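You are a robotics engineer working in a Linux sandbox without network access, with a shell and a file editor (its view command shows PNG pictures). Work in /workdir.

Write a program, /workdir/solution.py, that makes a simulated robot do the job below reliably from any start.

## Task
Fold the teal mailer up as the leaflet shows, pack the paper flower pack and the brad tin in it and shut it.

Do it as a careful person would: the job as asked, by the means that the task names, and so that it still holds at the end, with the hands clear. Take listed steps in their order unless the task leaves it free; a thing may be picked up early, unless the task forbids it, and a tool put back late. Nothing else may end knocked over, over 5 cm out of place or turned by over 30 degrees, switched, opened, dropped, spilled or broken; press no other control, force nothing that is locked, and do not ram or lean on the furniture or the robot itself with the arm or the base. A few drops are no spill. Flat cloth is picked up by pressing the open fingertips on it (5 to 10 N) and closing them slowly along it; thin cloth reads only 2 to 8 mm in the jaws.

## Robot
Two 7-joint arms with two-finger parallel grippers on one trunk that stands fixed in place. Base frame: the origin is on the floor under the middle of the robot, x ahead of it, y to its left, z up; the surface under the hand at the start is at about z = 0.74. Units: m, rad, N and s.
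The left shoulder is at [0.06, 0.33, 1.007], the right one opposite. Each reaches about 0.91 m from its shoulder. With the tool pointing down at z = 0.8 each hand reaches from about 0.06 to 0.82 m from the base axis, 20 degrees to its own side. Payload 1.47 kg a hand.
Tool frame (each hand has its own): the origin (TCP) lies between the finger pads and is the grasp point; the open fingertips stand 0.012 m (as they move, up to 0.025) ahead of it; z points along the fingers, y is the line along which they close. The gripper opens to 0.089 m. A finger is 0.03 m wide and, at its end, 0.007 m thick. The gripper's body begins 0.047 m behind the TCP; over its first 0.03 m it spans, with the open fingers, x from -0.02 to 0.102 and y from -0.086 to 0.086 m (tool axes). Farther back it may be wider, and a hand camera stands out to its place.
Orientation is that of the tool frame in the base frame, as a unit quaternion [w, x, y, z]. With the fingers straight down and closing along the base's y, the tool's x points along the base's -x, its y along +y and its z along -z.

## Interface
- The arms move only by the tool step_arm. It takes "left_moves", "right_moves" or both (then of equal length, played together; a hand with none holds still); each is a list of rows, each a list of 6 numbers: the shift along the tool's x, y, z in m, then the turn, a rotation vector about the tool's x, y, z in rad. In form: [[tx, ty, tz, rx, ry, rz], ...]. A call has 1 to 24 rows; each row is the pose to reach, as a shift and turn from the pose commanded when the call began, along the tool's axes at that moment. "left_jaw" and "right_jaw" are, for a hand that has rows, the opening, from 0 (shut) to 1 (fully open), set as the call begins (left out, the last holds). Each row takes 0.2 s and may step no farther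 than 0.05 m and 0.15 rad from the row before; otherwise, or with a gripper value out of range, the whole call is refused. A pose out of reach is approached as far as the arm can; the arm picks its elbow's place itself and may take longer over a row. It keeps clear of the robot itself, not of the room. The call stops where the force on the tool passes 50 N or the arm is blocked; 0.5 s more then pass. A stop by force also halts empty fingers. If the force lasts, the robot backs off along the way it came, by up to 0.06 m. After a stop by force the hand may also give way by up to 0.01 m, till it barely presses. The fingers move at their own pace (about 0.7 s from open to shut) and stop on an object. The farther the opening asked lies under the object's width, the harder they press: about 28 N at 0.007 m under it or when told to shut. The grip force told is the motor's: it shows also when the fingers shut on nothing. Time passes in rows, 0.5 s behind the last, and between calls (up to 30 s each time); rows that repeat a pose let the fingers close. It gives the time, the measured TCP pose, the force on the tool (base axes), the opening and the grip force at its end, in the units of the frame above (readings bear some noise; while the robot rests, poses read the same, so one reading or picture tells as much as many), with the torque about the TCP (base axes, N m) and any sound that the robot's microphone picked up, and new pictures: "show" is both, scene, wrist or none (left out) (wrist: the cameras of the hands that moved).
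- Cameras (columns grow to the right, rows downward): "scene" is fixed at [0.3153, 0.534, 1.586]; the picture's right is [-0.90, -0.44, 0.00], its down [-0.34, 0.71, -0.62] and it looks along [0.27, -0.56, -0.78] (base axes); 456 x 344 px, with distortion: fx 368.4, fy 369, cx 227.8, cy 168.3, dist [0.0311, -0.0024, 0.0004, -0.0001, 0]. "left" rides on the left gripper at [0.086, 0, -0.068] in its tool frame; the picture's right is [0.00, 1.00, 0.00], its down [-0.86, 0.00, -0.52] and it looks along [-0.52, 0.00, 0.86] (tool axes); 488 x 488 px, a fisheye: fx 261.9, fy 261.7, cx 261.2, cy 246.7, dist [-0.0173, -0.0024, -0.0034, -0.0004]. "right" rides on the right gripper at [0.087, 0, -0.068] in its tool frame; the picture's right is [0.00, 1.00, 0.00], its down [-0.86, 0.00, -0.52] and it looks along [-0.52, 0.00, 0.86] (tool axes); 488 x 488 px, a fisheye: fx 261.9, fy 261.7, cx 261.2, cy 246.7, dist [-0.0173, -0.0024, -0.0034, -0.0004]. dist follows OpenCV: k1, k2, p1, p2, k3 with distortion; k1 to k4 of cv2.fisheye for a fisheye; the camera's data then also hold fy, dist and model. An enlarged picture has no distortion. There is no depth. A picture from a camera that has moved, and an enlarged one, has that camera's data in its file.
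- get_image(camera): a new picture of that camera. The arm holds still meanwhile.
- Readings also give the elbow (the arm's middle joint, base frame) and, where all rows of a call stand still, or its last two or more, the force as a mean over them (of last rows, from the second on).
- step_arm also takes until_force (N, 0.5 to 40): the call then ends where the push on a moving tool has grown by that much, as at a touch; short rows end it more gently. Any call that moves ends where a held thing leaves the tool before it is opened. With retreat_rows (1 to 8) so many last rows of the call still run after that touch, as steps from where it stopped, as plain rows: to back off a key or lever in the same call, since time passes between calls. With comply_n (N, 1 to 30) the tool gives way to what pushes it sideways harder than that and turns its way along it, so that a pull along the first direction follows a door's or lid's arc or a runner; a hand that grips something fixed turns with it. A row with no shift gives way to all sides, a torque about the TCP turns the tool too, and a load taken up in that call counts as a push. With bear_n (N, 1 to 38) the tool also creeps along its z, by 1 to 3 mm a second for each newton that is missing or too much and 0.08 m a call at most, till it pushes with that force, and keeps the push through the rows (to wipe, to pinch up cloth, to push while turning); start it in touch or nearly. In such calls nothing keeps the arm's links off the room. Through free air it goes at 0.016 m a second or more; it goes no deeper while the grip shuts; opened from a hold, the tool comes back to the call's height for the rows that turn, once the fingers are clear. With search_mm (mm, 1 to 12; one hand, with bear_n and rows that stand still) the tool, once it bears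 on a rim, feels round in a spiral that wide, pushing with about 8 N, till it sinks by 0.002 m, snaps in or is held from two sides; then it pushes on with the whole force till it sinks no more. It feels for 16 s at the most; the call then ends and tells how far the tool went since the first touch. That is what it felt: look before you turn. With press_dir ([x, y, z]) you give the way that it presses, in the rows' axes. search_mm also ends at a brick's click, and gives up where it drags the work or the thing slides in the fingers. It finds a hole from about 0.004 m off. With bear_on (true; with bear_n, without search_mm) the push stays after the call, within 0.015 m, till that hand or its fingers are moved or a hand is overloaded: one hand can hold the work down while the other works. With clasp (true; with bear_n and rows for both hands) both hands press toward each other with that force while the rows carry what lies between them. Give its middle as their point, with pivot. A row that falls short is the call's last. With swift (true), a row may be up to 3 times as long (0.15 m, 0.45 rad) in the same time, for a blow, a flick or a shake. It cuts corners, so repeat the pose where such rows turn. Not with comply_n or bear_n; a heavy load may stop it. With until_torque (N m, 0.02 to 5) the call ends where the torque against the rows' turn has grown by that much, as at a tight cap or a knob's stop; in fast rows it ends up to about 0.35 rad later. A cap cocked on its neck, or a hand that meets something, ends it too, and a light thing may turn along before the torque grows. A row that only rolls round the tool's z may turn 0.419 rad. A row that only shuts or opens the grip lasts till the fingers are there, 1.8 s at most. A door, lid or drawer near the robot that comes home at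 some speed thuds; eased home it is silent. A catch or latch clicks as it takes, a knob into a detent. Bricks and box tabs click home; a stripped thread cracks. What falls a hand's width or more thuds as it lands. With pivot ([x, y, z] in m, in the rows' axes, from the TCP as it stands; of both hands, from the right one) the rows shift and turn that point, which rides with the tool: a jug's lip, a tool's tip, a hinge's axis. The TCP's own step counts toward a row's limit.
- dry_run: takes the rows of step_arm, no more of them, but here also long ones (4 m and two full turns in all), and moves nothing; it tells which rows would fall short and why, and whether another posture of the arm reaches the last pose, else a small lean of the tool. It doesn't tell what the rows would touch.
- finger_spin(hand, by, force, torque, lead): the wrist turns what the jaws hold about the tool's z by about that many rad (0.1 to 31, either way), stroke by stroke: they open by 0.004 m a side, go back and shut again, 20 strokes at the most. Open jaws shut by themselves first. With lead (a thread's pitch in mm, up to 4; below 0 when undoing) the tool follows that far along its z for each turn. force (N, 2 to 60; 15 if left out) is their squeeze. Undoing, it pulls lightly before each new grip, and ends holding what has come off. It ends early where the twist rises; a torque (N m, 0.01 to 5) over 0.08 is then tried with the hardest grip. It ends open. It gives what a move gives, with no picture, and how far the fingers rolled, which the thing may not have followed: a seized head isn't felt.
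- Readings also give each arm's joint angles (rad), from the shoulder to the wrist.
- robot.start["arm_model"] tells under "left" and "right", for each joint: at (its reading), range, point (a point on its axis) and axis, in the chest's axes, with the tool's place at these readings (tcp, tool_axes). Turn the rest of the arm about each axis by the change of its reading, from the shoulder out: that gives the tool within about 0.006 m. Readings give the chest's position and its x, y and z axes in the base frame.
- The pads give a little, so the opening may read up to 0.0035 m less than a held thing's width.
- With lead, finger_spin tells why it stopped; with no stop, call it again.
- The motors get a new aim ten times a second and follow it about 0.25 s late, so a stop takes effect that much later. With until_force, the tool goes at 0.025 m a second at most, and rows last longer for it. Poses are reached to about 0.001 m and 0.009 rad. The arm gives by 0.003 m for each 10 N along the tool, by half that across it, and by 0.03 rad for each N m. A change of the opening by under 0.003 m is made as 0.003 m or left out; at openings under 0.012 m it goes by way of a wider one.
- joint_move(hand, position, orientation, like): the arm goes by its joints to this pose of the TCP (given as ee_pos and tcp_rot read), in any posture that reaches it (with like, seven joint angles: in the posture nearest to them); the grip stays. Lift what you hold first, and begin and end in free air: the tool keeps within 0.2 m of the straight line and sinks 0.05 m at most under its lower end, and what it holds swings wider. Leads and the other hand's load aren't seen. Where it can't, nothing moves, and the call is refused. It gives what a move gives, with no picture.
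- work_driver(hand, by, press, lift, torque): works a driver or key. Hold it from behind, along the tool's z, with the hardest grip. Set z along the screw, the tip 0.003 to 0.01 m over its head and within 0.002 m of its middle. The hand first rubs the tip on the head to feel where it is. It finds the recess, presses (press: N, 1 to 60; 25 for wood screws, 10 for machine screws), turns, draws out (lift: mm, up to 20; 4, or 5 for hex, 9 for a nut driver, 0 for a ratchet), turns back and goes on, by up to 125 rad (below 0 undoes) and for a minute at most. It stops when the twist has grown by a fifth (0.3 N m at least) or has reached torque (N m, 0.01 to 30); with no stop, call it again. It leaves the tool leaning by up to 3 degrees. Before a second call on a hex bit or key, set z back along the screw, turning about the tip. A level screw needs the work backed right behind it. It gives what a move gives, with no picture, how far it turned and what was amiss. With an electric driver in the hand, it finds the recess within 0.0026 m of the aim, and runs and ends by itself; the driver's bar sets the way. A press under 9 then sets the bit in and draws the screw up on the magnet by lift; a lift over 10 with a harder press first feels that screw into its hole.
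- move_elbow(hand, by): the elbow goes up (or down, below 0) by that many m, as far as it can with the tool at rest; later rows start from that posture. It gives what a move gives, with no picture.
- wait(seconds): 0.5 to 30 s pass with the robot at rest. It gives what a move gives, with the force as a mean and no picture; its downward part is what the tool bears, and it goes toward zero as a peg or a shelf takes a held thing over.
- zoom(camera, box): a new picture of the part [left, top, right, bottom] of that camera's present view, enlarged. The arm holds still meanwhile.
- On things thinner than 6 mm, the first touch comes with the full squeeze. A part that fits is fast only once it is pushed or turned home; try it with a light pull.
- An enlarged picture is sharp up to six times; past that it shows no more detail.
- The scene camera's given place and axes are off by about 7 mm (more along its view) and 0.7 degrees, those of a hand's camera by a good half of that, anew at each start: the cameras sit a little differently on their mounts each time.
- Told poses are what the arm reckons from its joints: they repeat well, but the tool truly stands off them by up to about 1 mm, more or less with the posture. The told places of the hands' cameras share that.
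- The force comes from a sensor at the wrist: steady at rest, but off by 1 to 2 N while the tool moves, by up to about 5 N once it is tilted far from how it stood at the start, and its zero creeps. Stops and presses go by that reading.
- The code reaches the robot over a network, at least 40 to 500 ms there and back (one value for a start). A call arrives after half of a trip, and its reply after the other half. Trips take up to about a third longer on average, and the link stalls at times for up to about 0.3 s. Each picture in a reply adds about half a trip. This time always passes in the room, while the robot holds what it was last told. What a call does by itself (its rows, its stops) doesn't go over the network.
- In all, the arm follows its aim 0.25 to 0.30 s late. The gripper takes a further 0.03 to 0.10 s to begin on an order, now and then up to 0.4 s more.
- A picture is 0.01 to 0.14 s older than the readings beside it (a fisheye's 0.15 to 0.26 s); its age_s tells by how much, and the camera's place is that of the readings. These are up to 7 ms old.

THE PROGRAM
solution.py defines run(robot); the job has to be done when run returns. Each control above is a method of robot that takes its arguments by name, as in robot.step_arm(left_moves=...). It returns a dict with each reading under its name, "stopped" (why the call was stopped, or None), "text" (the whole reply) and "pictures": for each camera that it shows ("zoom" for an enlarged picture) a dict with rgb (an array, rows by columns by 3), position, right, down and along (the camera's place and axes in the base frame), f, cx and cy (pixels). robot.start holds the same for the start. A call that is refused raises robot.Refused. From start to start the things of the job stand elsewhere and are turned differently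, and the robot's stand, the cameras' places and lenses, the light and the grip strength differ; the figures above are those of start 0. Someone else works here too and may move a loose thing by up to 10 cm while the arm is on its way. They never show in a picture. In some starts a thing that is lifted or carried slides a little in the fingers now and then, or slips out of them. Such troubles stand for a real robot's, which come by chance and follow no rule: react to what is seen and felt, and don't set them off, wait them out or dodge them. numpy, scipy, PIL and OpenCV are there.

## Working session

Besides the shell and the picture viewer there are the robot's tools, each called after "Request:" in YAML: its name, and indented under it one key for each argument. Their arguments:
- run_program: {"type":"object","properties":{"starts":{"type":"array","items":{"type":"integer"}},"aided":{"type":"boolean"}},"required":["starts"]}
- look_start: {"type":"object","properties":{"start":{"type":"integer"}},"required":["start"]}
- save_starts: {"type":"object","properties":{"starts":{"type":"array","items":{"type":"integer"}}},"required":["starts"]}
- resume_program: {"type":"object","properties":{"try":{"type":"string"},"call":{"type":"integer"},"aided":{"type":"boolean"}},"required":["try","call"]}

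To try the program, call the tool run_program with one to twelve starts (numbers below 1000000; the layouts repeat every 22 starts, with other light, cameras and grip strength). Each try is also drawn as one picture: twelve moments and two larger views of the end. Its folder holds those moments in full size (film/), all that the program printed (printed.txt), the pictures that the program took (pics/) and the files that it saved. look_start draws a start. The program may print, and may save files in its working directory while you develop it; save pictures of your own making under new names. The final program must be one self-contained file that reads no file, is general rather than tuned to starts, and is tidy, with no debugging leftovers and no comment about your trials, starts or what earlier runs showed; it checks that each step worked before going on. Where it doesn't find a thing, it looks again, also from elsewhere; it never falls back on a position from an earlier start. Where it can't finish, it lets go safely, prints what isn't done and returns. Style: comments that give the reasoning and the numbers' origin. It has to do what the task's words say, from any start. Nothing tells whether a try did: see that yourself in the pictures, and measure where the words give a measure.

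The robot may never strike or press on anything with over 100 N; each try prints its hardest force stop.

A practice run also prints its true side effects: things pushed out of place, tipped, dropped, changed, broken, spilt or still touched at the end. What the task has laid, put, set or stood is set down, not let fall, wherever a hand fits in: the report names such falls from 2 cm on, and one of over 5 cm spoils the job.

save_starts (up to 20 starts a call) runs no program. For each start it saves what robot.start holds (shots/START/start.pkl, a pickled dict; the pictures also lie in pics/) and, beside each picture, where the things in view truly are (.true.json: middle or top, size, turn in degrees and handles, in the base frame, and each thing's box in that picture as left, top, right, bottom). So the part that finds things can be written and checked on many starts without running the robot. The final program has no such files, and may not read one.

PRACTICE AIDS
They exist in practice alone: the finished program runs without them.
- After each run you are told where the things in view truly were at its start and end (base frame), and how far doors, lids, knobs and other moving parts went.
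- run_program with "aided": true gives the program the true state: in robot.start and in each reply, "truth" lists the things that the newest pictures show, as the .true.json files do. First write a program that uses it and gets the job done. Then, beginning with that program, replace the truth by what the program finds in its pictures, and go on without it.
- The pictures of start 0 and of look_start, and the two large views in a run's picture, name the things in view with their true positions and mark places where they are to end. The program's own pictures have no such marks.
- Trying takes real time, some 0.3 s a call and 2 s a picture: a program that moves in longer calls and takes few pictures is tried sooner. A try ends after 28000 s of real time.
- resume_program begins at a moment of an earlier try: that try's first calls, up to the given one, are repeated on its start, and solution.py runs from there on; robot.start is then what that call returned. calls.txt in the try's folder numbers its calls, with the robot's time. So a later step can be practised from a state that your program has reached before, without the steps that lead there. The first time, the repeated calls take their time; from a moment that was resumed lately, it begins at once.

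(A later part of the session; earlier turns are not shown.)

```bash
cd /workdir && cat w/s2_mailer.py w/s4_poses.py
```

```text
# ---------------------------------------------------------------------------------------------
# The mailer
#
# Its frame stands on the table under the middle of its floor: u (x) points toward the lid and
# v (y) to the left.  The outline is measured from enlarged pictures of the flat blank.
# A "shape" is a dict of the frame's place (x, y, z, yaw), the pitch of the floor about the back
# hinge and the angle by which each panel is folded up from its parent.
# ---------------------------------------------------------------------------------------------

CARD = 2.8                  # thickness; the hinges lie halfway through it
FLOOR_U, FLOOR_V = 53.5, 88.3
WALL = 61                   # height of the walls, from hinge to hinge or edge
WALL_V = 85                 # half the length of the front and back wall
EAR_V = 135                 # outer edge of the flat ears
STRIP_U = 55                # half the width of the strips that make the side walls
TOP = 6.7                   # between outer and inner side wall
LID, LID_V = 104, 77
LID_U = FLOOR_U + WALL      # hinge of the flat lid
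FLAP_U = LID_U + LID


class Panel:
    """A rigid piece of card.  `outline` is where it lies in the flat blank, and begins with the
    two ends of its hinge; `folds` numbers the sides that are hinges rather than cut edges."""

    def __init__(self, name, parent, outline, folds):
        self.name, self.parent = name, parent
        corners = np.c_[np.array(outline, float), np.full(len(outline), CARD / 2)]
        sense = np.sign(np.cross(corners, np.roll(corners, -1, 0))[:, 2].sum())
        self.pivot = corners[0]
        self.axis = sense * unit(corners[1] - corners[0])
        points, tangents, cut, border = [], [], [], []
        for side, (a, b) in enumerate(zip(corners, np.roll(corners, -1, 0))):
            count = int(np.ceil(np.linalg.norm(b - a) / 6))
            points += [a + (b - a) * (k + 0.5) / count for k in range(count)]
            border += [a + (b - a) * k / count for k in range(0, count, 4)]
            tangents += [sense * unit(b - a)] * count
            cut += [side not in folds] * count
        self.points, self.tangents = np.array(points), np.array(tangents)
        self.cut, self.border = np.array(cut), np.array(border)
        self.corner = corners[:, :2].min(0) - 2
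        self.raster = np.zeros(np.int32(np.ptp(corners[:, :2], axis=0)[::-1] + 5), np.uint8)
        cv2.fillPoly(self.raster, [np.int32(np.round(corners[:, :2] - self.corner))], 1)

    def covers(self, points):
        """Which of these points of the flat blank's plane lie on the panel."""
        cells = np.clip(np.round(points[:, :2] - self.corner), 0, vec(*self.raster.shape)[::-1] - 1)
        return self.raster[cells[:, 1].astype(int), cells[:, 0].astype(int)] > 0


def build_panels():
    def both_sides(half):
        """An outline from its left half, which begins at the hinge."""
        return [(half[0][0], -half[0][1])] + half + [(u, -v) for u, v in half[:0:-1]]

    front_edge = -FLOOR_U - WALL
    notch = [(front_edge + 11 * sin(a), 11 * cos(a)) for a in (0, 35, 70)]
    flap_corner = [(249.5 + 25 * sin(a), 48 + 25 * cos(a)) for a in (0, 22, 45, 68, 90)]
    panels = [
        Panel("floor", None, both_sides([(FLOOR_U, FLOOR_V), (-FLOOR_U, FLOOR_V)]), range(4)),
        Panel("front wall", "floor",
              both_sides([(-FLOOR_U, WALL_V), (front_edge, WALL_V)] + notch), (0, 1, 9)),
        Panel("back wall", "floor", both_sides([(FLOOR_U, WALL_V), (LID_U, WALL_V)]), range(4)),
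        Panel("lid", "back wall", both_sides([(LID_U, LID_V), (FLAP_U, LID_V)]), range(4)),
        Panel("flap", "lid", both_sides([(FLAP_U, 73)] + flap_corner), (0,)),
    ]
    ear = [(57, WALL_V), (112, WALL_V), (110, 111), (96, EAR_V), (61, EAR_V), (57, EAR_V - 4)]
    wing = [(LID_U + along, LID_V + out) for along, out in
            ((97, 0), (2, 0), (3, 7), (7, 15), (13, 24), (21, 33), (33, 43), (47, 53), (79, 53))]
    outer, inner = FLOOR_V + WALL, FLOOR_V + WALL + TOP

    def band(v0, u0, v1, u1):
        return [(-u0, v0), (u0, v0), (u1, v1), (-u1, v1)]

    for hand in HANDS:
        for name, parent, outline, folds in (
                ("front ear", "front wall", [(-u, v) for u, v in ear], (0,)),
                ("back ear", "back wall", ear, (0,)),
                ("wing", "lid", wing, (0,)),
                ("outer wall", "floor", band(FLOOR_V, STRIP_U, outer, STRIP_U), (0, 2)),
                ("wall top", f"{hand} outer wall", band(outer, STRIP_U, inner, STRIP_U), (0, 2)),
                ("inner wall", f"{hand} wall top", band(inner, 51, 216, 48), (0,))):
            panels.append(Panel(f"{hand} {name}", parent,
                                [(u, SIDE[hand] * v) for u, v in outline], folds))
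    return panels


PANELS = build_panels()
PLACE = ("x", "y", "yaw")


def flat_shape(x, y, z, yaw):
    return {"x": x, "y": y, "z": z, "yaw": yaw, "pitch": 0.0,
            **{panel.name: 0.0 for panel in PANELS[1:]}}


def frame_of(shape):
    return shift(shape["x"], shape["y"], shape["z"]) @ turn(Z, shape["yaw"])


def panel_poses(shape):
    """For each panel, what takes it from the flat blank to the base frame."""
    poses = {"floor": frame_of(shape) @ turn(Y, shape["pitch"], (FLOOR_U, 0, CARD / 2))}
    for panel in PANELS[1:]:
        poses[panel.name] = poses[panel.parent] @ turn(panel.axis, shape[panel.name], panel.pivot)
    return poses


def distance_to_blank(shape, points):
    """How far points (x, y) are from the flat blank's outline; zero on the blank."""
    local = apply(np.linalg.inv(frame_of(shape)), np.c_[points, np.zeros(len(points))])[:, :2]
    outline = np.vstack([panel.points[:, :2] for panel in PANELS])
    distance = np.linalg.norm(local[:, None] - outline, axis=2).min(1)
    return np.where(np.any([panel.covers(local) for panel in PANELS], 0), 0, distance)


# ---------------------------------------------------------------------------------------------
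# Tool poses, in the mailer's frame unless said otherwise
#
# Shut fingers are stiff and make a tip of 30 x 13.  Open ones yield at about 3 N on their backs,
# so anything firmer than that is done with shut fingers or between the pads.
# ---------------------------------------------------------------------------------------------

TIP = 25                    # shut fingertips ahead of the TCP
FINGER_WIDTH, FINGER_THICKNESS = 30, 6.5


def tip_offset(gap):
    """The fingers swing on 55 mm links, so their tips draw back as they open."""
    return vec(0, 0, np.sqrt(55 ** 2 - (gap / 2 - 8.5) ** 2) - 54.4)


def facing(back, camera):
    """Tool axes with the hand toward `back` of the tips and its camera on the side `camera`."""
    z = -unit(vec(*back))
    x = unit(camera - z * (z @ camera))
    return np.c_[x, np.cross(z, x), z]


def tilted(hand, outward, camera, toward_robot=0):
    """Tool axes that lean to the hand's own side, that lean swung round toward the robot."""
    return facing((-sin(outward) * sin(toward_robot), SIDE[hand] * sin(outward) * cos(toward_robot),
                   cos(outward)), camera)


def tool(point, axes, offset=(0, 0, 0)):
    """The pose that puts the tip, or the place `offset` from it in tool axes, on a point."""
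    return rigid(axes, point - axes @ (TIP * Z + offset))


def backed(pose, distance):
    return pose @ shift(z=-distance)


def survey_pose(hand, x, y):
    """Base frame: as the hand starts, but tilted so that its camera sees the table's edge too."""
    return rigid(facing((sin(15), 0, cos(15)), -X), (x, SIDE[hand] * y, 1050))


def viewpoint(hand, x=510, y=200, z=930):
    """Base frame: sees the mailer from the side, where every wall's lean shows."""
    return tool(vec(x, SIDE[hand] * y, z), tilted(hand, 62, Z))


def corner_pose(hand, end, clearance, z):
    """Shut tip in the corner between a side strip and the back (end 1) or front (-1) ear."""
    return tool(vec(end * (STRIP_U + FINGER_WIDTH / 2 + clearance),
                    SIDE[hand] * (EAR_V + FINGER_THICKNESS + clearance), z), facing(Z, X))


PINCH_HEIGHT = 35           # of the fingertips on the front wall, from its hinge


def wall_grip(hand, fold, slant, v, camera, pitch=0):
    """Pinch on the front wall.  The hand stands in the wall's plane, `slant` to the side;
    `pitch` raises the floor about the back hinge."""
    along = vec(-cos(pitch + fold), 0, sin(pitch + fold))
    outward = SIDE[hand] * Y
    hinge = vec(FLOOR_U - 2 * FLOOR_U * cos(pitch), 0, CARD / 2 + 2 * FLOOR_U * sin(pitch))
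    return tool(hinge + v * outward + PINCH_HEIGHT * along,
                facing(cos(slant) * along + sin(slant) * outward,
                       camera * (sin(slant) * along - cos(slant) * outward)))


# In line with the wall, to get a finger under it; from the side, to swing the floor over the
# lid; from above, to hold the mailer with room for the other hand.
FORK = {"slant": 0, "v": 55, "camera": 1}
SWING = {"slant": 65, "v": 65, "camera": 1}
VISE = {"slant": 20, "v": 45, "camera": -1}


def scoop(hand, fold, gap):
    """Open jaws at a slope of 45, the lower pad under the front wall's edge.  The pads grip too
    well for the edge to slide on them, so one point of the pad follows the edge's arc."""
    slope = wall_grip(hand, 45, **FORK)[:3, :3]
    edge = vec(-FLOOR_U - WALL * cos(fold), SIDE[hand] * FORK["v"], CARD / 2 + WALL * sin(fold))
    lower = -np.sign(slope[2, 1])
    return tool(edge, slope, tip_offset(gap) + (0, lower * (gap - CARD) / 2, PINCH_HEIGHT - WALL))


def ear_pose(hand, u, v, z=30, toward_robot=0):
    """The shut tip's upper corner, low enough to pass under the leaning back wall."""
    return tool(vec(u, SIDE[hand] * v, z), tilted(hand, 55, Z, toward_robot), (13, 0, -3))


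def ear_push(hand, end, fold):
    """The tip behind the back (end 1) or front (-1) ear, 38 from its hinge.  The back wall
    gives way outward by up to 19 late in the fold; the tip follows it, clear of the wing."""
    hinge_u, swing = FLOOR_U, 0
    if end > 0:
        hinge_u += 1.5 + 19 * np.clip((fold - 100) / 80, 0, 1)
        swing = 25 * np.clip((fold - 70) / 70, 0, 1)
    return ear_pose(hand, end * (hinge_u - 38 * sin(fold) + 6 * cos(fold)),
                    WALL_V + 38 * cos(fold) + 6 * sin(fold), toward_robot=swing)


def wedge_pose(hand, lean, radius=58.3, rock=0):
    """The shut tip's rear corner on the back ear's chamfer, the back wall leaning out by `lean`.
    The chamfer lies about 59 from the wall's hinge, 56 degrees above the floor, and nearly square
    to that radius: so the tip presses on it and rolls the wall upright by friction."""
    tilt = 10.5 - lean + rock
    point = vec(FLOOR_U - radius * cos(55.8 + lean), SIDE[hand] * 82,
                CARD / 2 + radius * sin(55.8 + lean))
    return tool(point, facing((-sin(tilt), SIDE[hand] * sin(8), cos(tilt)), -X), (-16, 0, 0.6))


def side_grip(hand, z=14):
    """Pinch on both ears of a side at once, or on its finished wall; it leans off the lid."""
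    return tool(vec(0, SIDE[hand] * WALL_V, z), facing((-sin(11), 0, cos(11)), -X))


ROLL_GAP = 36               # the jaws' opening while they roll a side strip over the ears


def roll_pose(hand, v, z, tilt, gap, pad):
    """Tip of the inner (pad 1) or outer (-1) pad, or of both (0), at a place in the side's cross
    section.  At u = -16 the hand clears the wing."""
    v, z = vec(v, z) + pad * gap / 2 * vec(cos(tilt), -sin(tilt))
    return tool(vec(-16, SIDE[hand] * v, z), tilted(hand, tilt, -X), tip_offset(gap))


def strip_push(hand, outer, inner, reach, tilt, lift=0):
    """The inner finger's back under the inner wall, `reach` from its hinge.  `outer` is the outer
    wall's slope, `inner` the fold from there on and `lift` the slope of the floor."""
    def toward(angle):
        return vec(cos(angle), sin(angle))

    point = (vec(-FLOOR_V, CARD / 2) + 2 * FLOOR_V * toward(lift) + WALL * toward(outer)
             + TOP * toward(outer + inner / 2) + reach * toward(outer + inner)
             + 5 * toward(outer + inner - 90) + 3.5 * toward(-tilt))
    return roll_pose(hand, *point, tilt, ROLL_GAP, 1)


def thing_grip(x, y, heading, z, gap):
    """Grip across a flat thing that stands at height z, the tips 4 off the ground.  At heading 0
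    the hand leans toward the robot and has its camera on that side, both clear of the lid."""
    along = vec(cos(heading), sin(heading), 0)
    return tool(vec(x, y, z + 7), facing(cos(10) * Z - sin(10) * along, -along), tip_offset(gap))


class Lid:
    """Poses on the lid; its `lean` counts from upright (0) to shut (90)."""

    def __init__(self, shape):
        wall = shape["back wall"]
        self.hinge = vec(FLOOR_U + WALL * cos(wall), 0, CARD / 2 + WALL * sin(wall))
        self.lean = wall + shape["lid"] - 90

    @staticmethod
    def axes(lean):
        """Along the lid, and out of its inner face."""
        return vec(-sin(lean), 0, cos(lean)), vec(-cos(lean), 0, -sin(lean))

    def wing_grip(self, hand, fold, lean):
        """Near the wing's root, so that the fingers stay above the side wall as the wing enters."""
        along, inward = self.axes(lean)
        outward = SIDE[hand] * Y
        wing = cos(fold) * outward + sin(fold) * inward
        return tool(self.hinge + 70 * along + LID_V * outward + 22 * wing,
                    facing(cos(25) * along + sin(25) * wing, sin(25) * along - cos(25) * wing))

    def flap_grip(self, hand, fold):
        along, inward = self.axes(self.lean)
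        outward = SIDE[hand] * Y
        flap = cos(fold) * along + sin(fold) * inward
        return tool(self.hinge + LID * along + 50 * outward + 28 * flap,
                    facing(cos(65) * flap + sin(65) * outward, cos(65) * outward - sin(65) * flap))

    def press(self, hand, lean, lever=48):
        """The upright shut tip on the lid, which its edge on the robot's side meets first."""
        along, inward = self.axes(lean)
        axes = facing(Z, SIDE[hand] * Y)
        edge = -np.sign(axes[0, 1]) * 5 * np.clip((90 - lean) / 15, 0, 1)
        return tool(self.hinge + lever * along - CARD / 2 * inward + 5 * SIDE[hand] * Y,
                    axes, (0, edge, 0))

    def flap_push(self, hand, lean, fold, reach=42, clearance=0):
        """The shut tip on the flap's outer face, leaning away from the hand on the lid."""
        along, inward = self.axes(lean)
        flap = cos(fold) * along + sin(fold) * inward
        outside = sin(fold) * along - cos(fold) * inward
        point = (self.hinge + LID * along + reach * flap + (CARD / 2 + 5 + clearance) * outside
                 + 10 * SIDE[hand] * Y)
        return tool(point, facing((-sin(40), 0, cos(40)), -SIDE[hand] * Y), (0, 0, -4))
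```

```bash
cd /workdir && cat w/s3_vision.py
```

```text
# ---------------------------------------------------------------------------------------------
# Vision
# ---------------------------------------------------------------------------------------------

TEAL = 0.15                 # (G - R) / (G + R): over 0.3 on the card, under 0.05 on all near it
OWN_HAND_ROW = 390          # below this row a wrist camera sees only its own hand


class View:
    """A wrist camera's picture.  `mount` (shift, rotation vector) corrects its told pose."""

    def __init__(self, hand, picture, mount):
        self.hand = hand
        self.told = rigid(np.c_[picture["right"], picture["down"], picture["along"]],
                          1000 * np.array(picture["position"]))
        self.focal = vec(picture["f"], picture["fy"])
        self.centre = vec(picture["cx"], picture["cy"])
        self.dist = np.array(picture["dist"])
        self.rgb = np.float32(picture["rgb"])
        smooth = cv2.GaussianBlur(self.rgb, (0, 0), 0.7)
        self.green = smooth[..., 1] - smooth[..., 0]
        self.teal = self.green / (smooth[..., 1] + smooth[..., 0] + 20)
        self.remount(mount)

    def remount(self, mount):
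        self.pose = moved(self.told, mount[:3], np.radians(mount[3:]))
        self.eye = self.pose[:3, 3]

    def project(self, points):
        """OpenCV's fisheye model."""
        local = (points - self.eye) @ self.pose[:3, :3]
        radius = np.hypot(local[..., 0], local[..., 1]) + 1e-9
        angle = np.minimum(np.arctan2(radius, local[..., 2]), 1.5)
        bent = angle * np.polyval(np.r_[self.dist[::-1], 1], angle ** 2)
        return local[..., :2] * (bent / radius)[..., None] * self.focal + self.centre

    def shows(self, pixels):
        """Inside the picture and the lens's circle (1.05 rad), and above the hand."""
        return ((pixels > 3).all(-1) & (pixels[..., 0] < self.rgb.shape[1] - 4)
                & (pixels[..., 1] < OWN_HAND_ROW)
                & (np.linalg.norm((pixels - self.centre) / self.focal, axis=-1) < 1.05))

    @staticmethod
    def sample(image, pixels):
        pixels = np.float32(pixels)
        return cv2.remap(image, pixels[..., 0], pixels[..., 1], cv2.INTER_LINEAR)

    def plan(self, image, xs, ys, z):
        """An image laid onto a level grid (rows are x, columns y), and which cells it shows."""
        grid = np.stack(np.meshgrid(xs, ys, [z], indexing="ij"), -1)[:, :, 0]
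        pixels = self.project(grid)
        return self.sample(image, pixels), self.shows(pixels)


def find_blank(views, z):
    """The flat blank's rough place, by matching its outline to a plan of what is teal."""
    cell, half = 4, 72
    xs, ys = np.arange(0, 1100, cell), np.arange(-700, 700, cell)
    evidence = np.zeros((len(xs), len(ys)), np.float32)
    for view in views:
        teal, shown = view.plan(view.teal, xs, ys, z)
        evidence += np.where(teal > TEAL, 1, -1) * shown / np.float32(len(views))
    best = (-1, None)
    for yaw in range(-180, 180, 4):
        blank = np.zeros((2 * half + 1, 2 * half + 1), np.uint8)
        for panel in PANELS:
            corners = apply(turn(Z, yaw), panel.border)[:, 1::-1] / cell + half
            cv2.fillPoly(blank, [np.int32(np.round(corners))], 1)
        scores = cv2.matchTemplate(evidence, np.float32(blank), cv2.TM_CCORR) / blank.sum()
        row, column = np.unravel_index(scores.argmax(), scores.shape)
        if scores[row, column] > best[0]:
            best = (scores[row, column], flat_shape(xs[row + half], ys[column + half], z, yaw))
    return best[1] if best[0] > 0.4 else None


def find_table_edge(views, shape):
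    """The x of the table's near edge, which runs along y: the strongest line in front of the
    blank's middle.  The median along the line disregards what overhangs it."""
    xs, ys = np.arange(270, shape["x"], 1.0), np.arange(-260, 260, 4.0)
    steps = []
    for view in views:
        rgb, shown = view.plan(view.rgb, xs, ys, shape["z"])
        change = np.linalg.norm(np.log(rgb[6:] + 10) - np.log(rgb[:-6] + 10), axis=2)
        steps.append(change * (shown[6:] & shown[:-6]))
    strength = cv2.GaussianBlur(np.median(np.mean(steps, 0), axis=1), (1, 7), 0).ravel()
    return xs[strength.argmax() + 3] if strength.max() > 0.05 else None


def cover(view, shape):
    """Which pixels, at half size, the mailer would cover."""
    mask = np.zeros((view.teal.shape[0] // 2, view.teal.shape[1] // 2), np.uint8)
    poses = panel_poses(shape)
    borders = [apply(poses[panel.name], panel.border) for panel in PANELS]
    pixels = np.int32(view.project(np.vstack(borders)) * 8 - 4)
    for polygon in np.split(pixels, np.cumsum([len(border) for border in borders])[:-1]):
        cv2.fillPoly(mask, [polygon], 1, shift=4)
    return mask > 0


def rough_fit(views, shape, joints):
    """Try the place and each of these joints over its range, one at a time, for the shape that
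    covers most teal and least else.  What the outline doesn't show stays as expected."""
    evidence = []
    for view in views:
        teal = cv2.resize(view.teal, None, fx=0.5, fy=0.5, interpolation=cv2.INTER_AREA)
        pixels = 2.0 * np.indices(teal.shape)[::-1].transpose(1, 2, 0)
        evidence.append(np.where(teal > TEAL, 1, -1) * view.shows(pixels))
    expected, shape = shape, dict(shape)

    def score(trial):
        surprise = sum(abs(trial[name] - expected[name]) for name in joints)
        return sum(e[cover(view, trial)].sum() for view, e in zip(views, evidence)) - surprise

    for reach, spacing in ((120, 12), (36, 6), (12, 3), (4, 2)):
        for name in PLACE + tuple(joints):
            offsets = np.arange(-reach, reach + 1, spacing) * (0.4 if name == "yaw" else 1)
            values = [value for value in shape[name] + offsets
                      if name in PLACE or -15 <= value <= 150]
            shape[name] = max(values, key=lambda value: score({**shape, name: value}))
    return shape


def outline_points(shape):
    poses = panel_poses(shape)
    return np.vstack([apply(poses[panel.name], panel.points) for panel in PANELS])


def depth_of_card(poses, eye, points):
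    """Along the rays through these points: the nearest card, as a share of the way there."""
    nearest = np.full(len(points), np.inf)
    for panel in PANELS:
        back = np.linalg.inv(poses[panel.name])
        start, rays = apply(back, eye), (points - eye) @ back[:3, :3].T
        share = (CARD / 2 - start[2]) / np.where(np.abs(rays[:, 2]) < 1e-6, 1e-6, rays[:, 2])
        hit = (share > 0) & panel.covers(start + share[:, None] * rays)
        nearest = np.where(hit, np.minimum(nearest, share), nearest)
    return nearest


def match_edges(view, shape, reach):
    """Look for the model's edges within `reach` pixels.  Against the room an edge is a step from
    teal to not teal; against more card a cut edge shows as a brown line.  Returns the outline
    points that were found, their normals in the picture and their places along these normals,
    and how many points ought to show."""
    poses = panel_poses(shape)
    points = outline_points(shape)
    tangents = np.vstack([panel.tangents @ poses[panel.name][:3, :3].T for panel in PANELS])
    faces = np.vstack([np.tile(poses[panel.name][:3, 2], (len(panel.cut), 1)) for panel in PANELS])
    cut = np.concatenate([panel.cut for panel in PANELS])
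    outward = np.cross(tangents, faces)
    rays = unit(points - view.eye)
    across = unit(np.cross(tangents, rays))
    across *= np.where((across * outward).sum(1) < 0, -1, 1)[:, None]

    pixels = view.project(points)
    along = unit(view.project(points + tangents) - pixels)
    normals = along[:, ::-1] * (1, -1)
    scale = ((view.project(points + across) - pixels) * normals).sum(1)
    normals *= np.sign(scale)[:, None]
    # The teal face nearest the camera ends off the card's middle plane, and folds bulge out.
    near_face = -np.sign((faces * rays).sum(1)) * (faces * across).sum(1)
    step_offset = np.abs(scale) * CARD / 2 * np.where(cut, near_face, np.abs(near_face))

    clear = (view.shows(pixels) & (np.abs((tangents * rays).sum(1)) < 0.9)
             & (depth_of_card(poses, view.eye, points + outward) > 0.98))
    free = np.all([np.isinf(depth_of_card(poses, view.eye, points + k * across))
                   for k in (2.5, 5)], 0)
    backed_by_card = np.isfinite(depth_of_card(poses, view.eye, points - 4 * across))
    step = clear & free & backed_by_card
    line = clear & ~free & backed_by_card & cut & ((outward * rays).sum(1) < -0.45)

    offsets = np.arange(-reach - 3, reach + 3.1, 0.5)
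    probes = pixels[:, None] + offsets[:, None] * normals[:, None]
    green, teal = view.sample(view.green, probes), view.sample(view.teal, probes) > TEAL

    def at(profile, pixel):
        first = int(2 * pixel) + 6
        return profile[:, first:first + 4 * reach + 1]

    drop = (at(green, -1) - at(green, 1)) * (at(teal, -2.5) & ~at(teal, 2.5))
    dip = (np.minimum(at(green, -2.5), at(green, 2.5)) - at(green, 0)) * (at(teal, -3) & at(teal, 3))
    response = np.where(step[:, None], drop, dip * (dip > 0.6 * at(green, 0)))
    best = (response * np.exp(-(at(offsets[None], 0) / reach) ** 2)).argmax(1)
    index = np.arange(len(points))
    window = np.abs(np.arange(response.shape[1]) - best[:, None]) <= 3
    peak = (response * window).max(1)
    weights = np.maximum(response - peak[:, None] / 2, 0) * window
    found = (step | line) & (peak > 8)
    where = (weights * at(offsets[None], 0)).sum(1) / (weights.sum(1) + 1e-9)
    places = (pixels * normals).sum(1) + where - step * step_offset
    return index[found], normals[found], places[found], step


def fine_fit(views, shape, joints, mounts=None):
    """Gauss-Newton fit of the place and these joints to the edges in the pictures; with `mounts`
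    also of the cameras' mounts, which are changed in place.  Returns the shape and the share of
    its outline that the pictures bear out."""
    names = PLACE + tuple(joints)
    hands = sorted(mounts or ())
    # How far each unknown may be off; the mounts' figures are the ones the task gives.
    spread = np.r_[[10.0] * len(names), [3, 3, 3, 0.4, 0.4, 0.4] * len(hands)]
    prior = np.r_[[shape[name] for name in names], np.zeros(6 * len(hands))]
    values = np.concatenate([prior[:len(names)]] + [mounts[hand] for hand in hands])

    def adopt(values):
        for k, hand in enumerate(hands):
            mounts[hand] = values[len(names) + 6 * k:][:6]
        for view in views if hands else ():
            view.remount(mounts[view.hand])
        return {**shape, **dict(zip(names, values))}

    def misfit(values, matches):
        points = outline_points(adopt(values))
        return np.concatenate([(view.project(points[index]) * normals).sum(1) - places
                               for view, (index, normals, places, _) in zip(views, matches)])

    for reach in (10, 8, 6, 4, 3, 3):
        matches = [match_edges(view, adopt(values), reach) for view in views]
        errors = misfit(values, matches)
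        slopes = np.array([(misfit(values + 0.01 * nudge, matches) - errors) / 0.01
                           for nudge in np.eye(len(values))]).T
        change = np.zeros(len(values))
        for tolerance in (0.5 * reach, 0.3 * reach, 0.2 * reach):
            weights = 1 / (1 + ((errors + slopes @ change) / tolerance) ** 2) ** 2
            change = -np.linalg.solve(slopes.T * weights @ slopes + np.diag(spread ** -2),
                                      slopes.T * weights @ errors + (values - prior) / spread ** 2)
        values = values + change
    on_outline = np.concatenate([step[index] for index, _, _, step in matches])
    confirmed = (on_outline & (np.abs(misfit(values, matches)) < 1.5)).sum()
    return adopt(values), confirmed / max(1, sum(match[3].sum() for match in matches))


class Thing:
    """One of the things to pack.  `tint` tells from colours, divided by the table's, how much
    they are its own (0 to 1); `slot` is where along the mailer it is to lie."""

    HEIGHT = 18

    def __init__(self, name, length, width, tint, slot):
        self.name, self.length, self.width, self.tint, self.slot = name, length, width, tint, slot
        self.oblong = length > width
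        self.place = None       # x, y and the heading of its length

    @property
    def hand(self):
        return "left" if self.place[1] > 0 else "right"

    def find(self, views, z):
        """Its place, from the outline round its colour in a plan at half its height."""
        xs, ys = np.arange(250, 850.0), np.arange(-650, 650.0)
        best = (0.25, None)
        for view in views:
            rgb, shown = view.plan(view.rgb, xs, ys, z + self.HEIGHT / 2)
            bare = shown & (rgb[..., 0] >= rgb[..., 1]) & (rgb[..., 1] > 70)
            if not bare.any():
                continue
            colours = cv2.GaussianBlur(rgb, (0, 0), 1) / np.median(rgb[bare], axis=0) + 0.08
            mask = np.uint8((self.tint(*colours.transpose(2, 0, 1)) > 0.5) & shown)
            mask = cv2.morphologyEx(mask, cv2.MORPH_CLOSE, np.ones((9, 9), np.uint8))
            for contour in cv2.findContours(mask, cv2.RETR_EXTERNAL, cv2.CHAIN_APPROX_SIMPLE)[0]:
                (column, row), (a, b), angle = cv2.minAreaRect(contour)
                place = vec(xs[0] + row, ys[0] + column, wrap(-angle + (90 if a > b else 0), 180))
                off = (abs(max(a, b) / self.length - 1) + abs(min(a, b) / self.width - 1)) / 2
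                if off < best[0]:
                    best = (off, place)
        return best[1]


def pink(red, green, blue):
    return ((red + blue) / (2 * green) - 1.03) / 0.1


def gold(red, green, blue):
    return (np.minimum(red, green) / blue - 1.1) / 0.3
```

```bash
cd /workdir && sed -n 1,300p w/s5_task.py
```

```text
# ---------------------------------------------------------------------------------------------
# The job
# ---------------------------------------------------------------------------------------------

TRIES = 4
TABLE_Z = 740               # as the task gives it
WALLS = ("front wall", "back wall")
LID_PARTS = ("lid", "flap", "left wing", "right wing")


def ears(hand):
    return f"{hand} front ear", f"{hand} back ear"


def strip(hand):
    return f"{hand} outer wall", f"{hand} wall top", f"{hand} inner wall"


class Job:
    def __init__(self, robot):
        self.arms = Arms(robot)
        self.mounts = {hand: np.zeros(6) for hand in HANDS}
        self.shape = None
        self.edge = None
        self.laden = None       # the hand that carries a thing
        # Side by side, each clear of the wings (|v| 74) and of the fingers that set the next down.
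        self.things = [Thing("paper flower pack", 75, 46, pink, 41),
                       Thing("brad tin", 49, 49, gold, -18)]

    def steps(self):
        """In order: what is to be done, how, the joints that it moves and what shows it done."""
        def over(angle, *joints):
            return lambda: all(self.shape[joint] > angle for joint in joints)

        yield "front wall up", self.raise_front_wall, WALLS[:1], over(45, "front wall")
        yield "back wall up", self.raise_back_wall, ("pitch",) + WALLS, self.back_wall_stands
        for hand in HANDS:
            yield (f"{hand} ears in", lambda: self.fold_ears(hand), WALLS + ears(hand),
                   over(84, *ears(hand)))
        for hand in HANDS[::-1]:
            yield (f"{hand} side wall locked", lambda: self.fold_side(hand), WALLS + strip(hand),
                   over(78, *WALLS, strip(hand)[0]))
        for thing in self.things:
            yield f"{thing.name} packed", lambda: self.pack(thing), (), lambda: self.packed(thing)
        yield "flap creased", self.crease_flap, LID_PARTS, over(35, "flap")
        yield "lid shut", self.shut_lid, LID_PARTS, over(82, "lid", "flap")

    def run(self):
        self.survey()
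        for name, action, joints, done in self.steps():
            for _ in range(TRIES):
                try:
                    action()
                except Miss as miss:
                    print(f"{name}: {miss}")
                    self.let_go()
                self.look(joints)
                if done():
                    break
            else:
                raise Failure(name)

    # -- Moves in the mailer's frame --------------------------------------------------------

    def move(self, paths, **options):
        frame = frame_of(self.shape)
        self.arms.move({hand: [frame @ pose for pose in path] for hand, path in paths.items()},
                       **options)

    def travel(self, goals, posture, jaws):
        frame = frame_of(self.shape)
        self.arms.travel({hand: frame @ pose for hand, pose in goals.items()}, posture, jaws)

    def pinch(self, hand, pose, posture, jaws=30, standoff=60, thickness=CARD):
        """Slide open fingers over card, ready to stop if they meet its edge, and shut them."""
        self.travel({hand: backed(pose, standoff)}, posture, jaws)
        self.move({hand: [pose]}, until_force=8)
        self.arms.set_jaws({hand: 0})
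        self.check_gap(hand, thickness)

    def check_gap(self, hand, width, tolerance=1.7):
        if abs(self.arms.gap(hand) - width) > tolerance:
            raise Miss(f"the {hand} jaws hold {self.arms.gap(hand):.1f} mm instead of {width}")

    def unpinch(self, hand, standoff=70):
        self.arms.set_jaws({hand: max(24, self.arms.gap(hand) + 14)}, dwell=1)
        self.arms.move({hand: [backed(self.arms.aim[hand], standoff)]}, step=20)

    def pin(self, hand, point, axes, posture, force):
        """Hold flat card down with the shut tip, till the hand is next moved."""
        self.travel({hand: tool(point + 40 * Z, axes)}, posture, 0)
        self.move({hand: [tool(point + 12 * Z, axes)]}, step=8)
        self.arms.touch(hand, frame_of(self.shape) @ tool(point - 6 * Z, axes))
        self.arms.move({hand: [self.arms.aim[hand]]}, dwell=4, bear_n=force, bear_on=True,
                       press_dir=(-self.arms.aim[hand][2, :3]).tolist())
        self.arms.resync(hand)

    def unpin(self, hand, way_out):
        self.lift_off(hand, 32)
        self.move({hand: way_out})

    def lift_off(self, hand, height=40):
        self.arms.move({hand: [shift(z=height) @ self.arms.aim[hand]]}, step=15)
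        self.arms.resync(hand)

    def let_go(self):
        """Set down what is carried, open each hand and draw it back along its fingers."""
        for hand in HANDS:
            if self.arms.tcp(hand)[2, 3] < CROSSING + 60:
                try:
                    if hand == self.laden and self.arms.gap(hand) > 42:
                        self.laden = None
                        self.arms.touch(hand, shift(z=-100) @ self.arms.aim[hand])
                    self.unpinch(hand)
                except Miss as miss:
                    print(f"letting go: {miss}")

    # -- Looking ------------------------------------------------------------------------------

    def views(self, hands=HANDS):
        return [View(hand, self.arms.robot.get_image(camera=hand)["pictures"][hand],
                     self.mounts[hand]) for hand in hands]

    def survey(self):
        """Find the blank and the table's edge.  The blank's known outline, seen from two
        directions, also shows how each camera sits on its mount."""
        for x, y in ((530, 180), (600, 200), (480, 140)):
            self.arms.travel({hand: survey_pose(hand, x, y) for hand in HANDS}, "down", WIDE_OPEN)
            above = self.views()
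            self.shape = find_blank(above, TABLE_Z)
            if self.shape is None:
                continue
            self.arms.travel({hand: viewpoint(hand) for hand in HANDS}, "side", WIDE_OPEN)
            self.shape, match = fine_fit(above + self.views(), self.shape, (), self.mounts)
            self.edge = find_table_edge(above, self.shape)
            for thing in self.things:
                thing.place = thing.find(above, TABLE_Z)
            if match > 0.6 and self.edge is not None:
                return
        raise Failure("the flat mailer found")

    def look(self, joints):
        """With both hands free: the mailer's place and these of its joints."""
        for place in ((510, 200, 930), (540, 260, 1010)):
            self.arms.travel({hand: viewpoint(hand, *place) for hand in HANDS}, "side", WIDE_OPEN)
            views = self.views()
            shape, match = fine_fit(views, rough_fit(views, self.shape, joints), joints)
            if match > 0.6:
                self.shape = shape
                return
        raise Failure("the mailer found again")

    def check_back_wall(self):
        """The strip's back edge passes between the wing and the ear's corner only while the back
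        wall stands within about 2.5 degrees of 88."""
        self.shape, _ = fine_fit(self.views(), self.shape, WALLS[1:])
        if not 85.5 < self.shape["back wall"] < 91:
            raise Miss(f"the back wall stands at {self.shape['back wall']:.0f} degrees")

    # -- Where the work is done -------------------------------------------------------------

    def station(self, name):
        """Square to the robot on its middle line: with the front wall over the table's edge, near
        enough to reach across the lid, or far enough out for the hands to pass the trunk."""
        x = {"edge": self.edge + FLOOR_U + 16,
             "swing": 450,
             "fold": max(495, self.edge + 75)}[name]
        return {"x": x, "y": 0.0, "yaw": 0.0}

    def way_to(self, place):
        """Shapes along the straight way from where the mailer is."""
        return [{**self.shape, **{name: (1 - k) * self.shape[name] + k * place[name]
                                  for name in PLACE}} for k in np.linspace(0, 1, 9)]

    def is_at(self, place, limits=(6, 20, 4)):
        return all(abs(self.shape[name] - place[name]) < limit for name, limit in zip(PLACE, limits))

    # -- The things ---------------------------------------------------------------------------

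    def spot_for(self, thing, shapes):
        """The nearest place where a thing is clear of the blank in all these shapes, and of the
        hands, which roll the sides low over the table up to 50 beyond the mailer's middle."""
        side = SIDE[thing.hand]
        spots = np.array([thing.place[:2]] + [(x, side * y) for x in range(600, 700, 10)
                                               for y in range(240, 500, 10)])
        margin = thing.length / 2 + 20
        clear = (spots[:, 0] > self.station("fold")["x"] + 50 + margin) & (np.abs(spots[:, 1]) > 235)
        clear &= np.linalg.norm(spots - (60, side * 330), axis=1) < 640
        for shape in shapes:
            clear &= distance_to_blank(shape, spots) > margin
        if not clear.any():
            raise Failure(f"room found for the {thing.name}")
        return min(spots[clear], key=lambda spot: np.linalg.norm(spot - thing.place[:2]))

    def search(self, thing):
        """Look down on the table from one place after another."""
        for x, y in ((600, 330), (600, -330), (520, 450), (520, -450), (460, 170), (460, -170)):
            hand = "left" if y > 0 else "right"
            self.arms.travel({hand: rigid(facing(Z, X), (x, y, 1040))}, "far", WIDE_OPEN)
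            thing.place = thing.find(self.views([hand]), TABLE_Z)
            if thing.place is not None:
                return
        raise Failure(f"the {thing.name} found")

    def pick(self, thing):
        """Hover over a thing till a picture finds it where the hand is, then take it."""
        if thing.place is None:
            self.search(thing)
        hand = thing.hand
        # Of the two ways round, the one that keeps the wrist's last joint off its limit.
        heading = SIDE[hand] * 60
        if thing.oblong:
            heading = SIDE[hand] * 120 + wrap(thing.place[2] - SIDE[hand] * 120, 180)
        place = vec(*thing.place[:2], heading)
        self.arms.travel({hand: thing_grip(*place, TABLE_Z + 110, thing.width)}, "down", WIDE_OPEN)
        for _ in range(TRIES):
            thing.place = thing.find(self.views([hand]), TABLE_Z)
            if thing.place is None:
                raise Miss(f"the {thing.name} isn't where it was")
            change = thing.place - place
            change[2] = wrap(change[2], 180) * thing.oblong
            place += change
            self.arms.move({hand: [thing_grip(*place, TABLE_Z + 45, thing.width)]}, dwell=1)
            if np.abs(change).max() < 3 and _ > 0:
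                break
        self.arms.move({hand: [thing_grip(*place, TABLE_Z, thing.width)]}, until_force=5,
                       jaws={hand: thing.width + 26})
        self.arms.set_jaws({hand: thing.width - 8})
        self.check_gap(hand, thing.width, 3.5)
        thing.place, self.laden = place, hand
        return hand

    def carry_thing(self, hand, thing, place, lift):
        """Up to `lift` over the table, and across to a place."""
        self.arms.move({hand: [thing_grip(*between, TABLE_Z + lift, thing.width)
                               for between in np.linspace(thing.place, place, 6)]}, step=20)
        self.check_gap(hand, thing.width, 3.5)
        thing.place = place

    def set_down(self, hand, thing, z):
        """By touch, since the thing may have slid down in the fingers."""
        try:
            self.arms.move({hand: [thing_grip(*thing.place, z + 4, thing.width)]}, until_force=3)
            self.arms.touch(hand, thing_grip(*thing.place, z - 4, thing.width))
        except Miss:
            if self.arms.tcp(hand)[2, 3] > z + TIP + 20:
                raise
        self.arms.set_jaws({hand: thing.width + 5})
        self.laden = None

    def set_aside(self, thing, shapes):
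        """Move a thing out of the way, if it is in it."""
        if thing.place is None:
            self.search(thing)
        if np.array_equal(self.spot_for(thing, shapes), thing.place[:2]):
            return
        hand = self.pick(thing)
        self.carry_thing(hand, thing, vec(*self.spot_for(thing, shapes), SIDE[hand] * 60), 9)
        self.set_down(hand, thing, TABLE_Z)
        self.lift_off(hand)

    def in_tray(self, u, v, heading=0):
        return vec(*apply(frame_of(self.shape), (u, v, 0))[:2], self.shape["yaw"] + heading)

    def place_in_tray(self, thing):
        """A thing's u and v, or None if it is not known to be in the mailer."""
        if thing.place is not None:
            u, v, _ = apply(np.linalg.inv(frame_of(self.shape)), (*thing.place[:2], 0))
            if abs(u) < FLOOR_U and abs(v) < FLOOR_V:
                return u, v
        return None

    def pack(self, thing):
        """The finger links are too wide to take a thing farther than 18 from the middle, so the
        shut tip pushes it the rest of the way."""
        self.recentre()
        if self.place_in_tray(thing) is None:
            hand = self.pick(thing)
            # It stays low as long as it can, where a slip does no harm, and goes round the wing.
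            self.carry_thing(hand, thing, self.in_tray(0, SIDE[hand] * 235, SIDE[hand] * 20), 9)
            self.carry_thing(hand, thing, self.in_tray(2, SIDE[hand] * 150, SIDE[hand] * 10), 9)
            self.carry_thing(hand, thing, self.in_tray(2, np.clip(thing.slot, -18, 18)), WALL + 12)
            self.set_down(hand, thing, TABLE_Z + CARD)
            self.lift_off(hand, WALL + 15)
        else:
            hand = thing.hand
            self.travel({hand: thing_grip(2, 0, 0, WALL + 20, 0)}, "down", 0)
        if not self.in_slot(thing):
            u, v = self.place_in_tray(thing)
            way = np.sign(thing.slot)

            def behind(centre, z):
                return thing_grip(u, centre - way * (thing.width / 2 + FINGER_THICKNESS), 0, z, 0)

            self.move({hand: [behind(v - 7 * way, WALL)]}, jaws={hand: 0}, dwell=2)
            self.move({hand: [behind(v - 7 * way, CARD), behind(thing.slot, CARD)]}, until_force=6)
            self.move({hand: [behind(thing.slot - 4 * way, z) for z in (CARD, WALL + 20)]}, step=20)
```

```bash
cd /workdir && sed -n 300,580p w/s5_task.py
```

```text
    def in_slot(self, thing):
        place = self.place_in_tray(thing)
        return place is not None and np.sign(thing.slot) * (thing.slot - place[1]) < 6

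    def packed(self, thing):
        """Look into the mailer from just over the top of its upright flap."""
        hand = "left" if thing.slot > 0 else "right"
        self.travel({hand: thing_grip(15, 2 * thing.slot, 0, 235, 0)}, "down", WIDE_OPEN)
        thing.place = thing.find(self.views([hand]), TABLE_Z + CARD)
        return self.in_slot(thing)

    # -- Front and back wall ----------------------------------------------------------------

    def bring_to_edge(self):
        """Friction alone doesn't move the blank truly, so two shut tips, down on the table, cage
        it by opposite corners and carry it."""
        way = self.way_to(self.station("edge"))
        for thing in self.things:
            self.set_aside(thing, way + [{**self.shape, **self.station("fold")}])
        self.look(())
        way = self.way_to(self.station("edge"))

        def corners(end, clearance, heights):
            return {hand: corner_pose(hand, end * SIDE[hand], clearance, heights[hand])
                    for hand in HANDS}

        def level(z):
            return dict.fromkeys(HANDS, z)

        def strain(end):
            tips = {hand: (frame_of(self.shape) @ pose)[:2, 3]
                    for hand, pose in corners(end, 6, level(0)).items()}
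            return max(np.linalg.norm(tip - (60, SIDE[hand] * 330))
                       + 1000 * (tip[0] < self.edge + 5) for hand, tip in tips.items())

        def go(clearance, heights, **options):
            self.move({hand: [pose] for hand, pose in corners(end, clearance, heights).items()},
                      **options)

        end = min((1, -1), key=strain)
        self.travel(corners(end, 6, level(40)), "far", 0)
        go(6, level(7), until_force=5)
        # The arms stand off their told places by up to 1, so each feels for the table itself.
        heights = {}
        for hand, pose in corners(end, 6, level(-6)).items():
            self.arms.touch(hand, frame_of(self.shape) @ pose)
            heights[hand] = apply(self.arms.tcp(hand), TIP * Z)[2] - TABLE_Z - 0.3
            if heights[hand] > CARD / 2:
                raise Miss(f"the {hand} hand has come down on the card")
            self.lift_off(hand, 7)
        go(6, heights, step=4)
        # Squeezed, the card would slip under a tip: the cage has play till it has come to rest.
        go(2, heights, step=3)
        self.arms.move({hand: [frame_of(shape) @ pose for shape in way]
                        for hand, pose in corners(end, 2, heights).items()}, step=5)
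        self.shape = way[-1]
        go(1, heights, step=1)
        go(3, level(30), step=10)
        self.look(())

    def raise_front_wall(self):
        """The right hand pins the floor.  The left one scoops up the overhanging wall, pinches it
        and bends it as far as its flat ears allow."""
        if not self.is_at(self.station("edge")):
            self.bring_to_edge()
        if not self.is_at(self.station("edge")):
            raise Miss("the blank isn't at the table's edge")
        pin_axes = tilted("right", 15, X)
        self.pin("right", vec(15, -45, CARD), pin_axes, "far", 22)
        below = shift(z=-8) @ scoop("left", 0, 50)
        self.travel({"left": shift(-25, 0, 70) @ below}, "fork", 50)
        self.move({"left": [shift(x=-25) @ below, below]}, until_force=6)
        self.move({"left": [scoop("left", fold, 50) for fold in sweep(0, 45, 5)]}, step=6)
        for gap in (36, 22, 10):
            self.move({"left": [scoop("left", 45, gap)]}, jaws={"left": gap}, dwell=1)
        self.move({"left": [scoop("left", 45, CARD)]}, jaws={"left": 0}, dwell=3)
        self.check_gap("left", CARD)
        self.move({"left": [wall_grip("left", fold, **FORK) for fold in sweep(45, 90, 7)]})
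        # The arms give a little under the scoop's thrust; a new grip takes that strain out.
        for gap in (13, 0):
            self.arms.set_jaws({"left": gap})
        self.unpin("right", [tool(vec(15, -200, 120), pin_axes)])
        self.move({"left": [wall_grip("left", fold, **FORK)
                            for fold in np.r_[sweep(90, 125, 7), sweep(125, 90, 7)]]})
        self.release_front_wall("left", FORK, "swing")

    def grip_front_wall(self, hand, grip, posture):
        fold, pitch = self.shape["front wall"], self.shape["pitch"]
        self.pinch(hand, wall_grip(hand, fold, pitch=pitch, **grip), posture, 36, 80)
        self.move({hand: [wall_grip(hand, fold + k * (90 - fold), pitch=(1 - k) * pitch, **grip)
                          for k in np.linspace(0, 1, 8)]}, step=15)
        self.shape.update({"front wall": 90, "pitch": 0})

    def carry(self, hand, grip, station):
        self.shape.update(self.station(station))
        self.move({hand: [wall_grip(hand, 90, **grip)]}, step=10)

    def release_front_wall(self, hand, grip, station):
        """Ease the wall back to where it rests, so that it doesn't snap from the fingers."""
        self.carry(hand, grip, station)
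        self.move({hand: [wall_grip(hand, fold, **grip) for fold in sweep(90, 70, 7)]})
        self.unpinch(hand)
        self.shape["front wall"] = 68

    def recentre(self):
        """Bring the mailer back, if it has been moved after its walls were locked."""
        if not self.is_at(self.station("fold"), (15, 25, 8)):
            self.grip_front_wall("right", VISE, "vise")
            self.carry("right", VISE, "fold")
            self.unpinch("right")
            self.look(())

    def raise_back_wall(self):
        """With the flap pinned, the floor is swung over onto the lid by its front wall, which
        unfolds meanwhile to spare the wrist.  Bent by 143, the back wall then rests at about 65.
        The swing needs the elbow far out, and the room has space for that on the left."""
        self.grip_front_wall("left", SWING, "swing")
        self.carry("left", SWING, "swing")
        pin_axes = tilted("right", 15, -Y)
        self.pin("right", vec(248, -35, CARD), pin_axes, "far", 12)

        def swing(first, last):
            self.move({"left": [wall_grip("left", 90 - 58 * pitch / 140, pitch=pitch, **SWING)
                                for pitch in sweep(first, last, 5)]}, step=15)

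        swing(0, 143)
        swing(143, 80)
        self.unpin("right", [tool(vec(*point), pin_axes)
                             for point in ((248, -200, 60), (100, -260, 150))])
        swing(80, 0)
        self.shape["back wall"] = 65
        self.release_front_wall("left", SWING, "fold")

    def back_wall_stands(self):
        return self.shape["back wall"] > 50 and abs(self.shape["pitch"]) < 5

    # -- Ears and sides -----------------------------------------------------------------------

    def fold_ears(self, hand):
        """Each ear is swept almost onto its wall, from where it springs back to about 95."""
        holder = OTHER[hand]
        self.grip_front_wall(holder, VISE, "vise")
        self.carry(holder, VISE, "fold")
        self.travel({hand: ear_pose(hand, 95, 180, 60)}, "side", 0)
        for end, u, most in ((1, 95, 170), (-1, -75, 165)):
            self.move({hand: [ear_pose(hand, u, 170), ear_pose(hand, u, 122)]}, step=12)
            self.move({hand: [ear_push(hand, end, fold) for fold in sweep(-10, most, 9)]}, step=8)
            self.move({hand: [ear_push(hand, end, fold) for fold in sweep(most, 70, 12)]
                       + [ear_pose(hand, end * 25, 170, 45)]}, step=15)
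        self.shape.update({"back wall": 62, **dict.fromkeys(ears(hand), 95)})
        self.release_front_wall(holder, VISE, "fold")

    def square_walls(self, hand):
        """This hand rights the back wall and wedges both walls; the other one then leaves the
        front wall and pinches the far ears together, which holds the walls up."""
        holder = OTHER[hand]
        self.grip_front_wall(holder, VISE, "vise")
        self.carry(holder, VISE, "fold")
        lean = 90 - self.shape["back wall"]
        self.travel({hand: shift(x=-20) @ wedge_pose(hand, lean, 100)}, "down", 0)
        self.move({hand: [wedge_pose(hand, lean, 66)]}, until_force=6)
        wedged = shift(z=-2) @ wedge_pose(hand, 1.5, rock=4.5)
        self.move({hand: [wedge_pose(hand, angle) for angle in sweep(lean, 1.5, 5)] + [wedged]},
                  step=3)
        self.unpinch(holder, 80)
        self.pinch(holder, side_grip(holder), "down", 40, 80)
        self.move({hand: [shift(z=32) @ wedged, shift(-20, 80 * SIDE[hand], 72) @ wedged]}, step=20)
        self.shape.update(dict.fromkeys(WALLS, 88))
        self.arms.travel({hand: viewpoint(hand)}, "side", WIDE_OPEN)
        self.check_back_wall()

    def fold_side(self, hand):
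        holder = OTHER[hand]
        first = self.shape[strip(holder)[0]] < 78
        if first:
            self.square_walls(hand)
        else:
            self.recentre()
            self.pinch(holder, side_grip(holder), "down", 30, 80, TOP + CARD)

        def tipped(lift):
            """The holder tips the mailer about its own side, to make room under the strip."""
            return turn(X, SIDE[hand] * lift, (0, SIDE[holder] * FLOOR_V, 0)) @ side_grip(holder)

        under = shift(z=-14) @ strip_push(hand, 15, 0, 45, 62, 15)
        self.travel({hand: shift(0, SIDE[hand] * 50, 84) @ under}, "roll", ROLL_GAP)
        self.move({holder: [tipped(lift) for lift in (5, 10, 15)]})
        self.move({hand: [shift(y=SIDE[hand] * 45) @ under, under]}, step=12)
        shares = np.linspace(0, 1, 11)
        self.move({holder: [tipped(15 * (1 - k)) for k in shares],
                   hand: [shift(z=-14 * (1 - k)) @ strip_push(hand, 15 + 35 * k, 0, 45, 62, 15 * (1 - k))
                          for k in shares]})
        self.shape[strip(hand)[0]] = 50
        if first:
            self.check_back_wall()

        # The outer wall comes up, then the inner wall goes over till the jaws straddle both.
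        self.move({hand: [strip_push(hand, 50 + 40 * k, 0, 45, 62 - 17 * k) for k in shares]
                   + [strip_push(hand, 90, 45 * k, 45 - 9 * k, 45 - 7 * k) for k in shares]
                   + [strip_push(hand, 90, 45 + 45 * k, 36 - 9 * k, 38 - 8 * k) for k in shares]})
        self.move({hand: [roll_pose(hand, 90.2, z, tilt, ROLL_GAP, -1)
                          for z, tilt in ((44, 24), (34, 14), (24, 4), (8, 0))]}, step=3)
        # Gripped this low, the tabs are squeezed across the floor to their slots.
        for gap in (26, 18, 10, 0):
            self.move({hand: [roll_pose(hand, 90, 8, 0, max(gap + 2, 9), -1)]},
                      jaws={hand: gap}, step=3, dwell=2)
        self.arms.set_jaws({hand: 24}, dwell=1)
        self.lift_off(hand, 70)
        # A press of about 17 N on the wall's top clicks them home.
        self.arms.set_jaws({hand: 0}, dwell=2)
        self.move({hand: [roll_pose(hand, 82, z, 0, 0, 0) for z in (66, 57)]}, step=3)
        self.move({hand: [roll_pose(hand, 85, 90, 0, 0, 0)]}, step=10)
        self.unpinch(holder, 80)
        self.shape.update(dict.fromkeys(strip(hand), 90))

    # -- Lid ----------------------------------------------------------------------------------

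    def crease_flap(self):
        """The left hand holds the lid by its wing.  Bent by 100, the flap rests at about 50."""
        self.recentre()
        lid = Lid(self.shape)
        self.pinch("left", lid.wing_grip("left", self.shape["left wing"], lid.lean), "wing")
        self.pinch("right", lid.flap_grip("right", self.shape["flap"]), "flap")
        folds = np.r_[sweep(self.shape["flap"], 100, 7), sweep(100, 52, 7)]
        self.move({"right": [lid.flap_grip("right", fold) for fold in folds]})
        self.unpinch("right")
        self.unpinch("left")
        self.shape["flap"] = 50

    def shut_lid(self):
        """Both hands fold the wings in and lower the lid by them.  The lid would spring up again,
        so the right hand takes it over from above before the left one goes to tuck the flap."""
        lid = Lid(self.shape)
        for hand in HANDS:
            self.pinch(hand, lid.wing_grip(hand, self.shape[hand + " wing"], lid.lean), "wing")
        self.move({hand: [lid.wing_grip(hand, (1 - k) * self.shape[hand + " wing"] + k * 92,
                                        (1 - k) * lid.lean) for k in np.linspace(0, 1, 16)]
                   + [lid.wing_grip(hand, 92, lean) for lean in sweep(0, 54, 5)]
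                   + [lid.wing_grip(hand, 88, 54)] for hand in HANDS})

        def leave_wing(hand):
            beside = shift(y=3 * SIDE[hand]) @ lid.wing_grip(hand, 88, 54)
            away = shift(y=47 * SIDE[hand]) @ backed(beside, 42)
            self.move({hand: [beside]}, jaws={hand: 22}, dwell=1)
            self.move({hand: [backed(beside, 42), away, shift(z=70) @ away]}, step=12)

        # From a lean of 50 on, the tip's friction also keeps the mailer from sliding away.
        leave_wing("right")
        self.travel({"right": shift(z=30) @ lid.press("right", 56)}, "far", 0)
        self.move({"right": [lid.press("right", 56)]}, step=5)
        leave_wing("left")
        self.arms.resync("left")
        self.move({"left": [lid.flap_push("left", 56, 50, clearance=30)]}, jaws={"left": 0})
        # The flap passes over the front wall at a lean of 56, and is inside it from 60 on.
        tuck = ([(56, fold, 42) for fold in sweep(50, 112, 12)]
                + [(60, 112, 40), (66, 110, 32), (72, 105, 23)])
        self.move({"left": [lid.flap_push("left", *stage) for stage in tuck],
                   "right": [lid.press("right", stage[0]) for stage in tuck]}, step=5)
        clear = lid.flap_push("left", *tuck[-1], clearance=30)
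        self.move({"left": [clear, shift(0, 120, 60) @ clear]}, step=20)
        self.move({"right": [lid.press("right", lean) for lean in (78, 84)]}, step=3)
        home = lid.press("right", 90, 88)
        self.move({"right": [shift(z=15) @ lid.press("right", 90), shift(z=15) @ home,
                             shift(z=-2) @ home]}, step=4)
        self.lift_off("right", 60)
        self.shape.update({"lid": 180 - self.shape["back wall"], **dict.fromkeys(LID_PARTS[1:], 90)})


def run(robot):
    job = Job(robot)
    try:
        job.run()
    except (Failure, Miss) as trouble:
        job.let_go()
        print(f"Not done: {trouble}, and what comes after it.")
```

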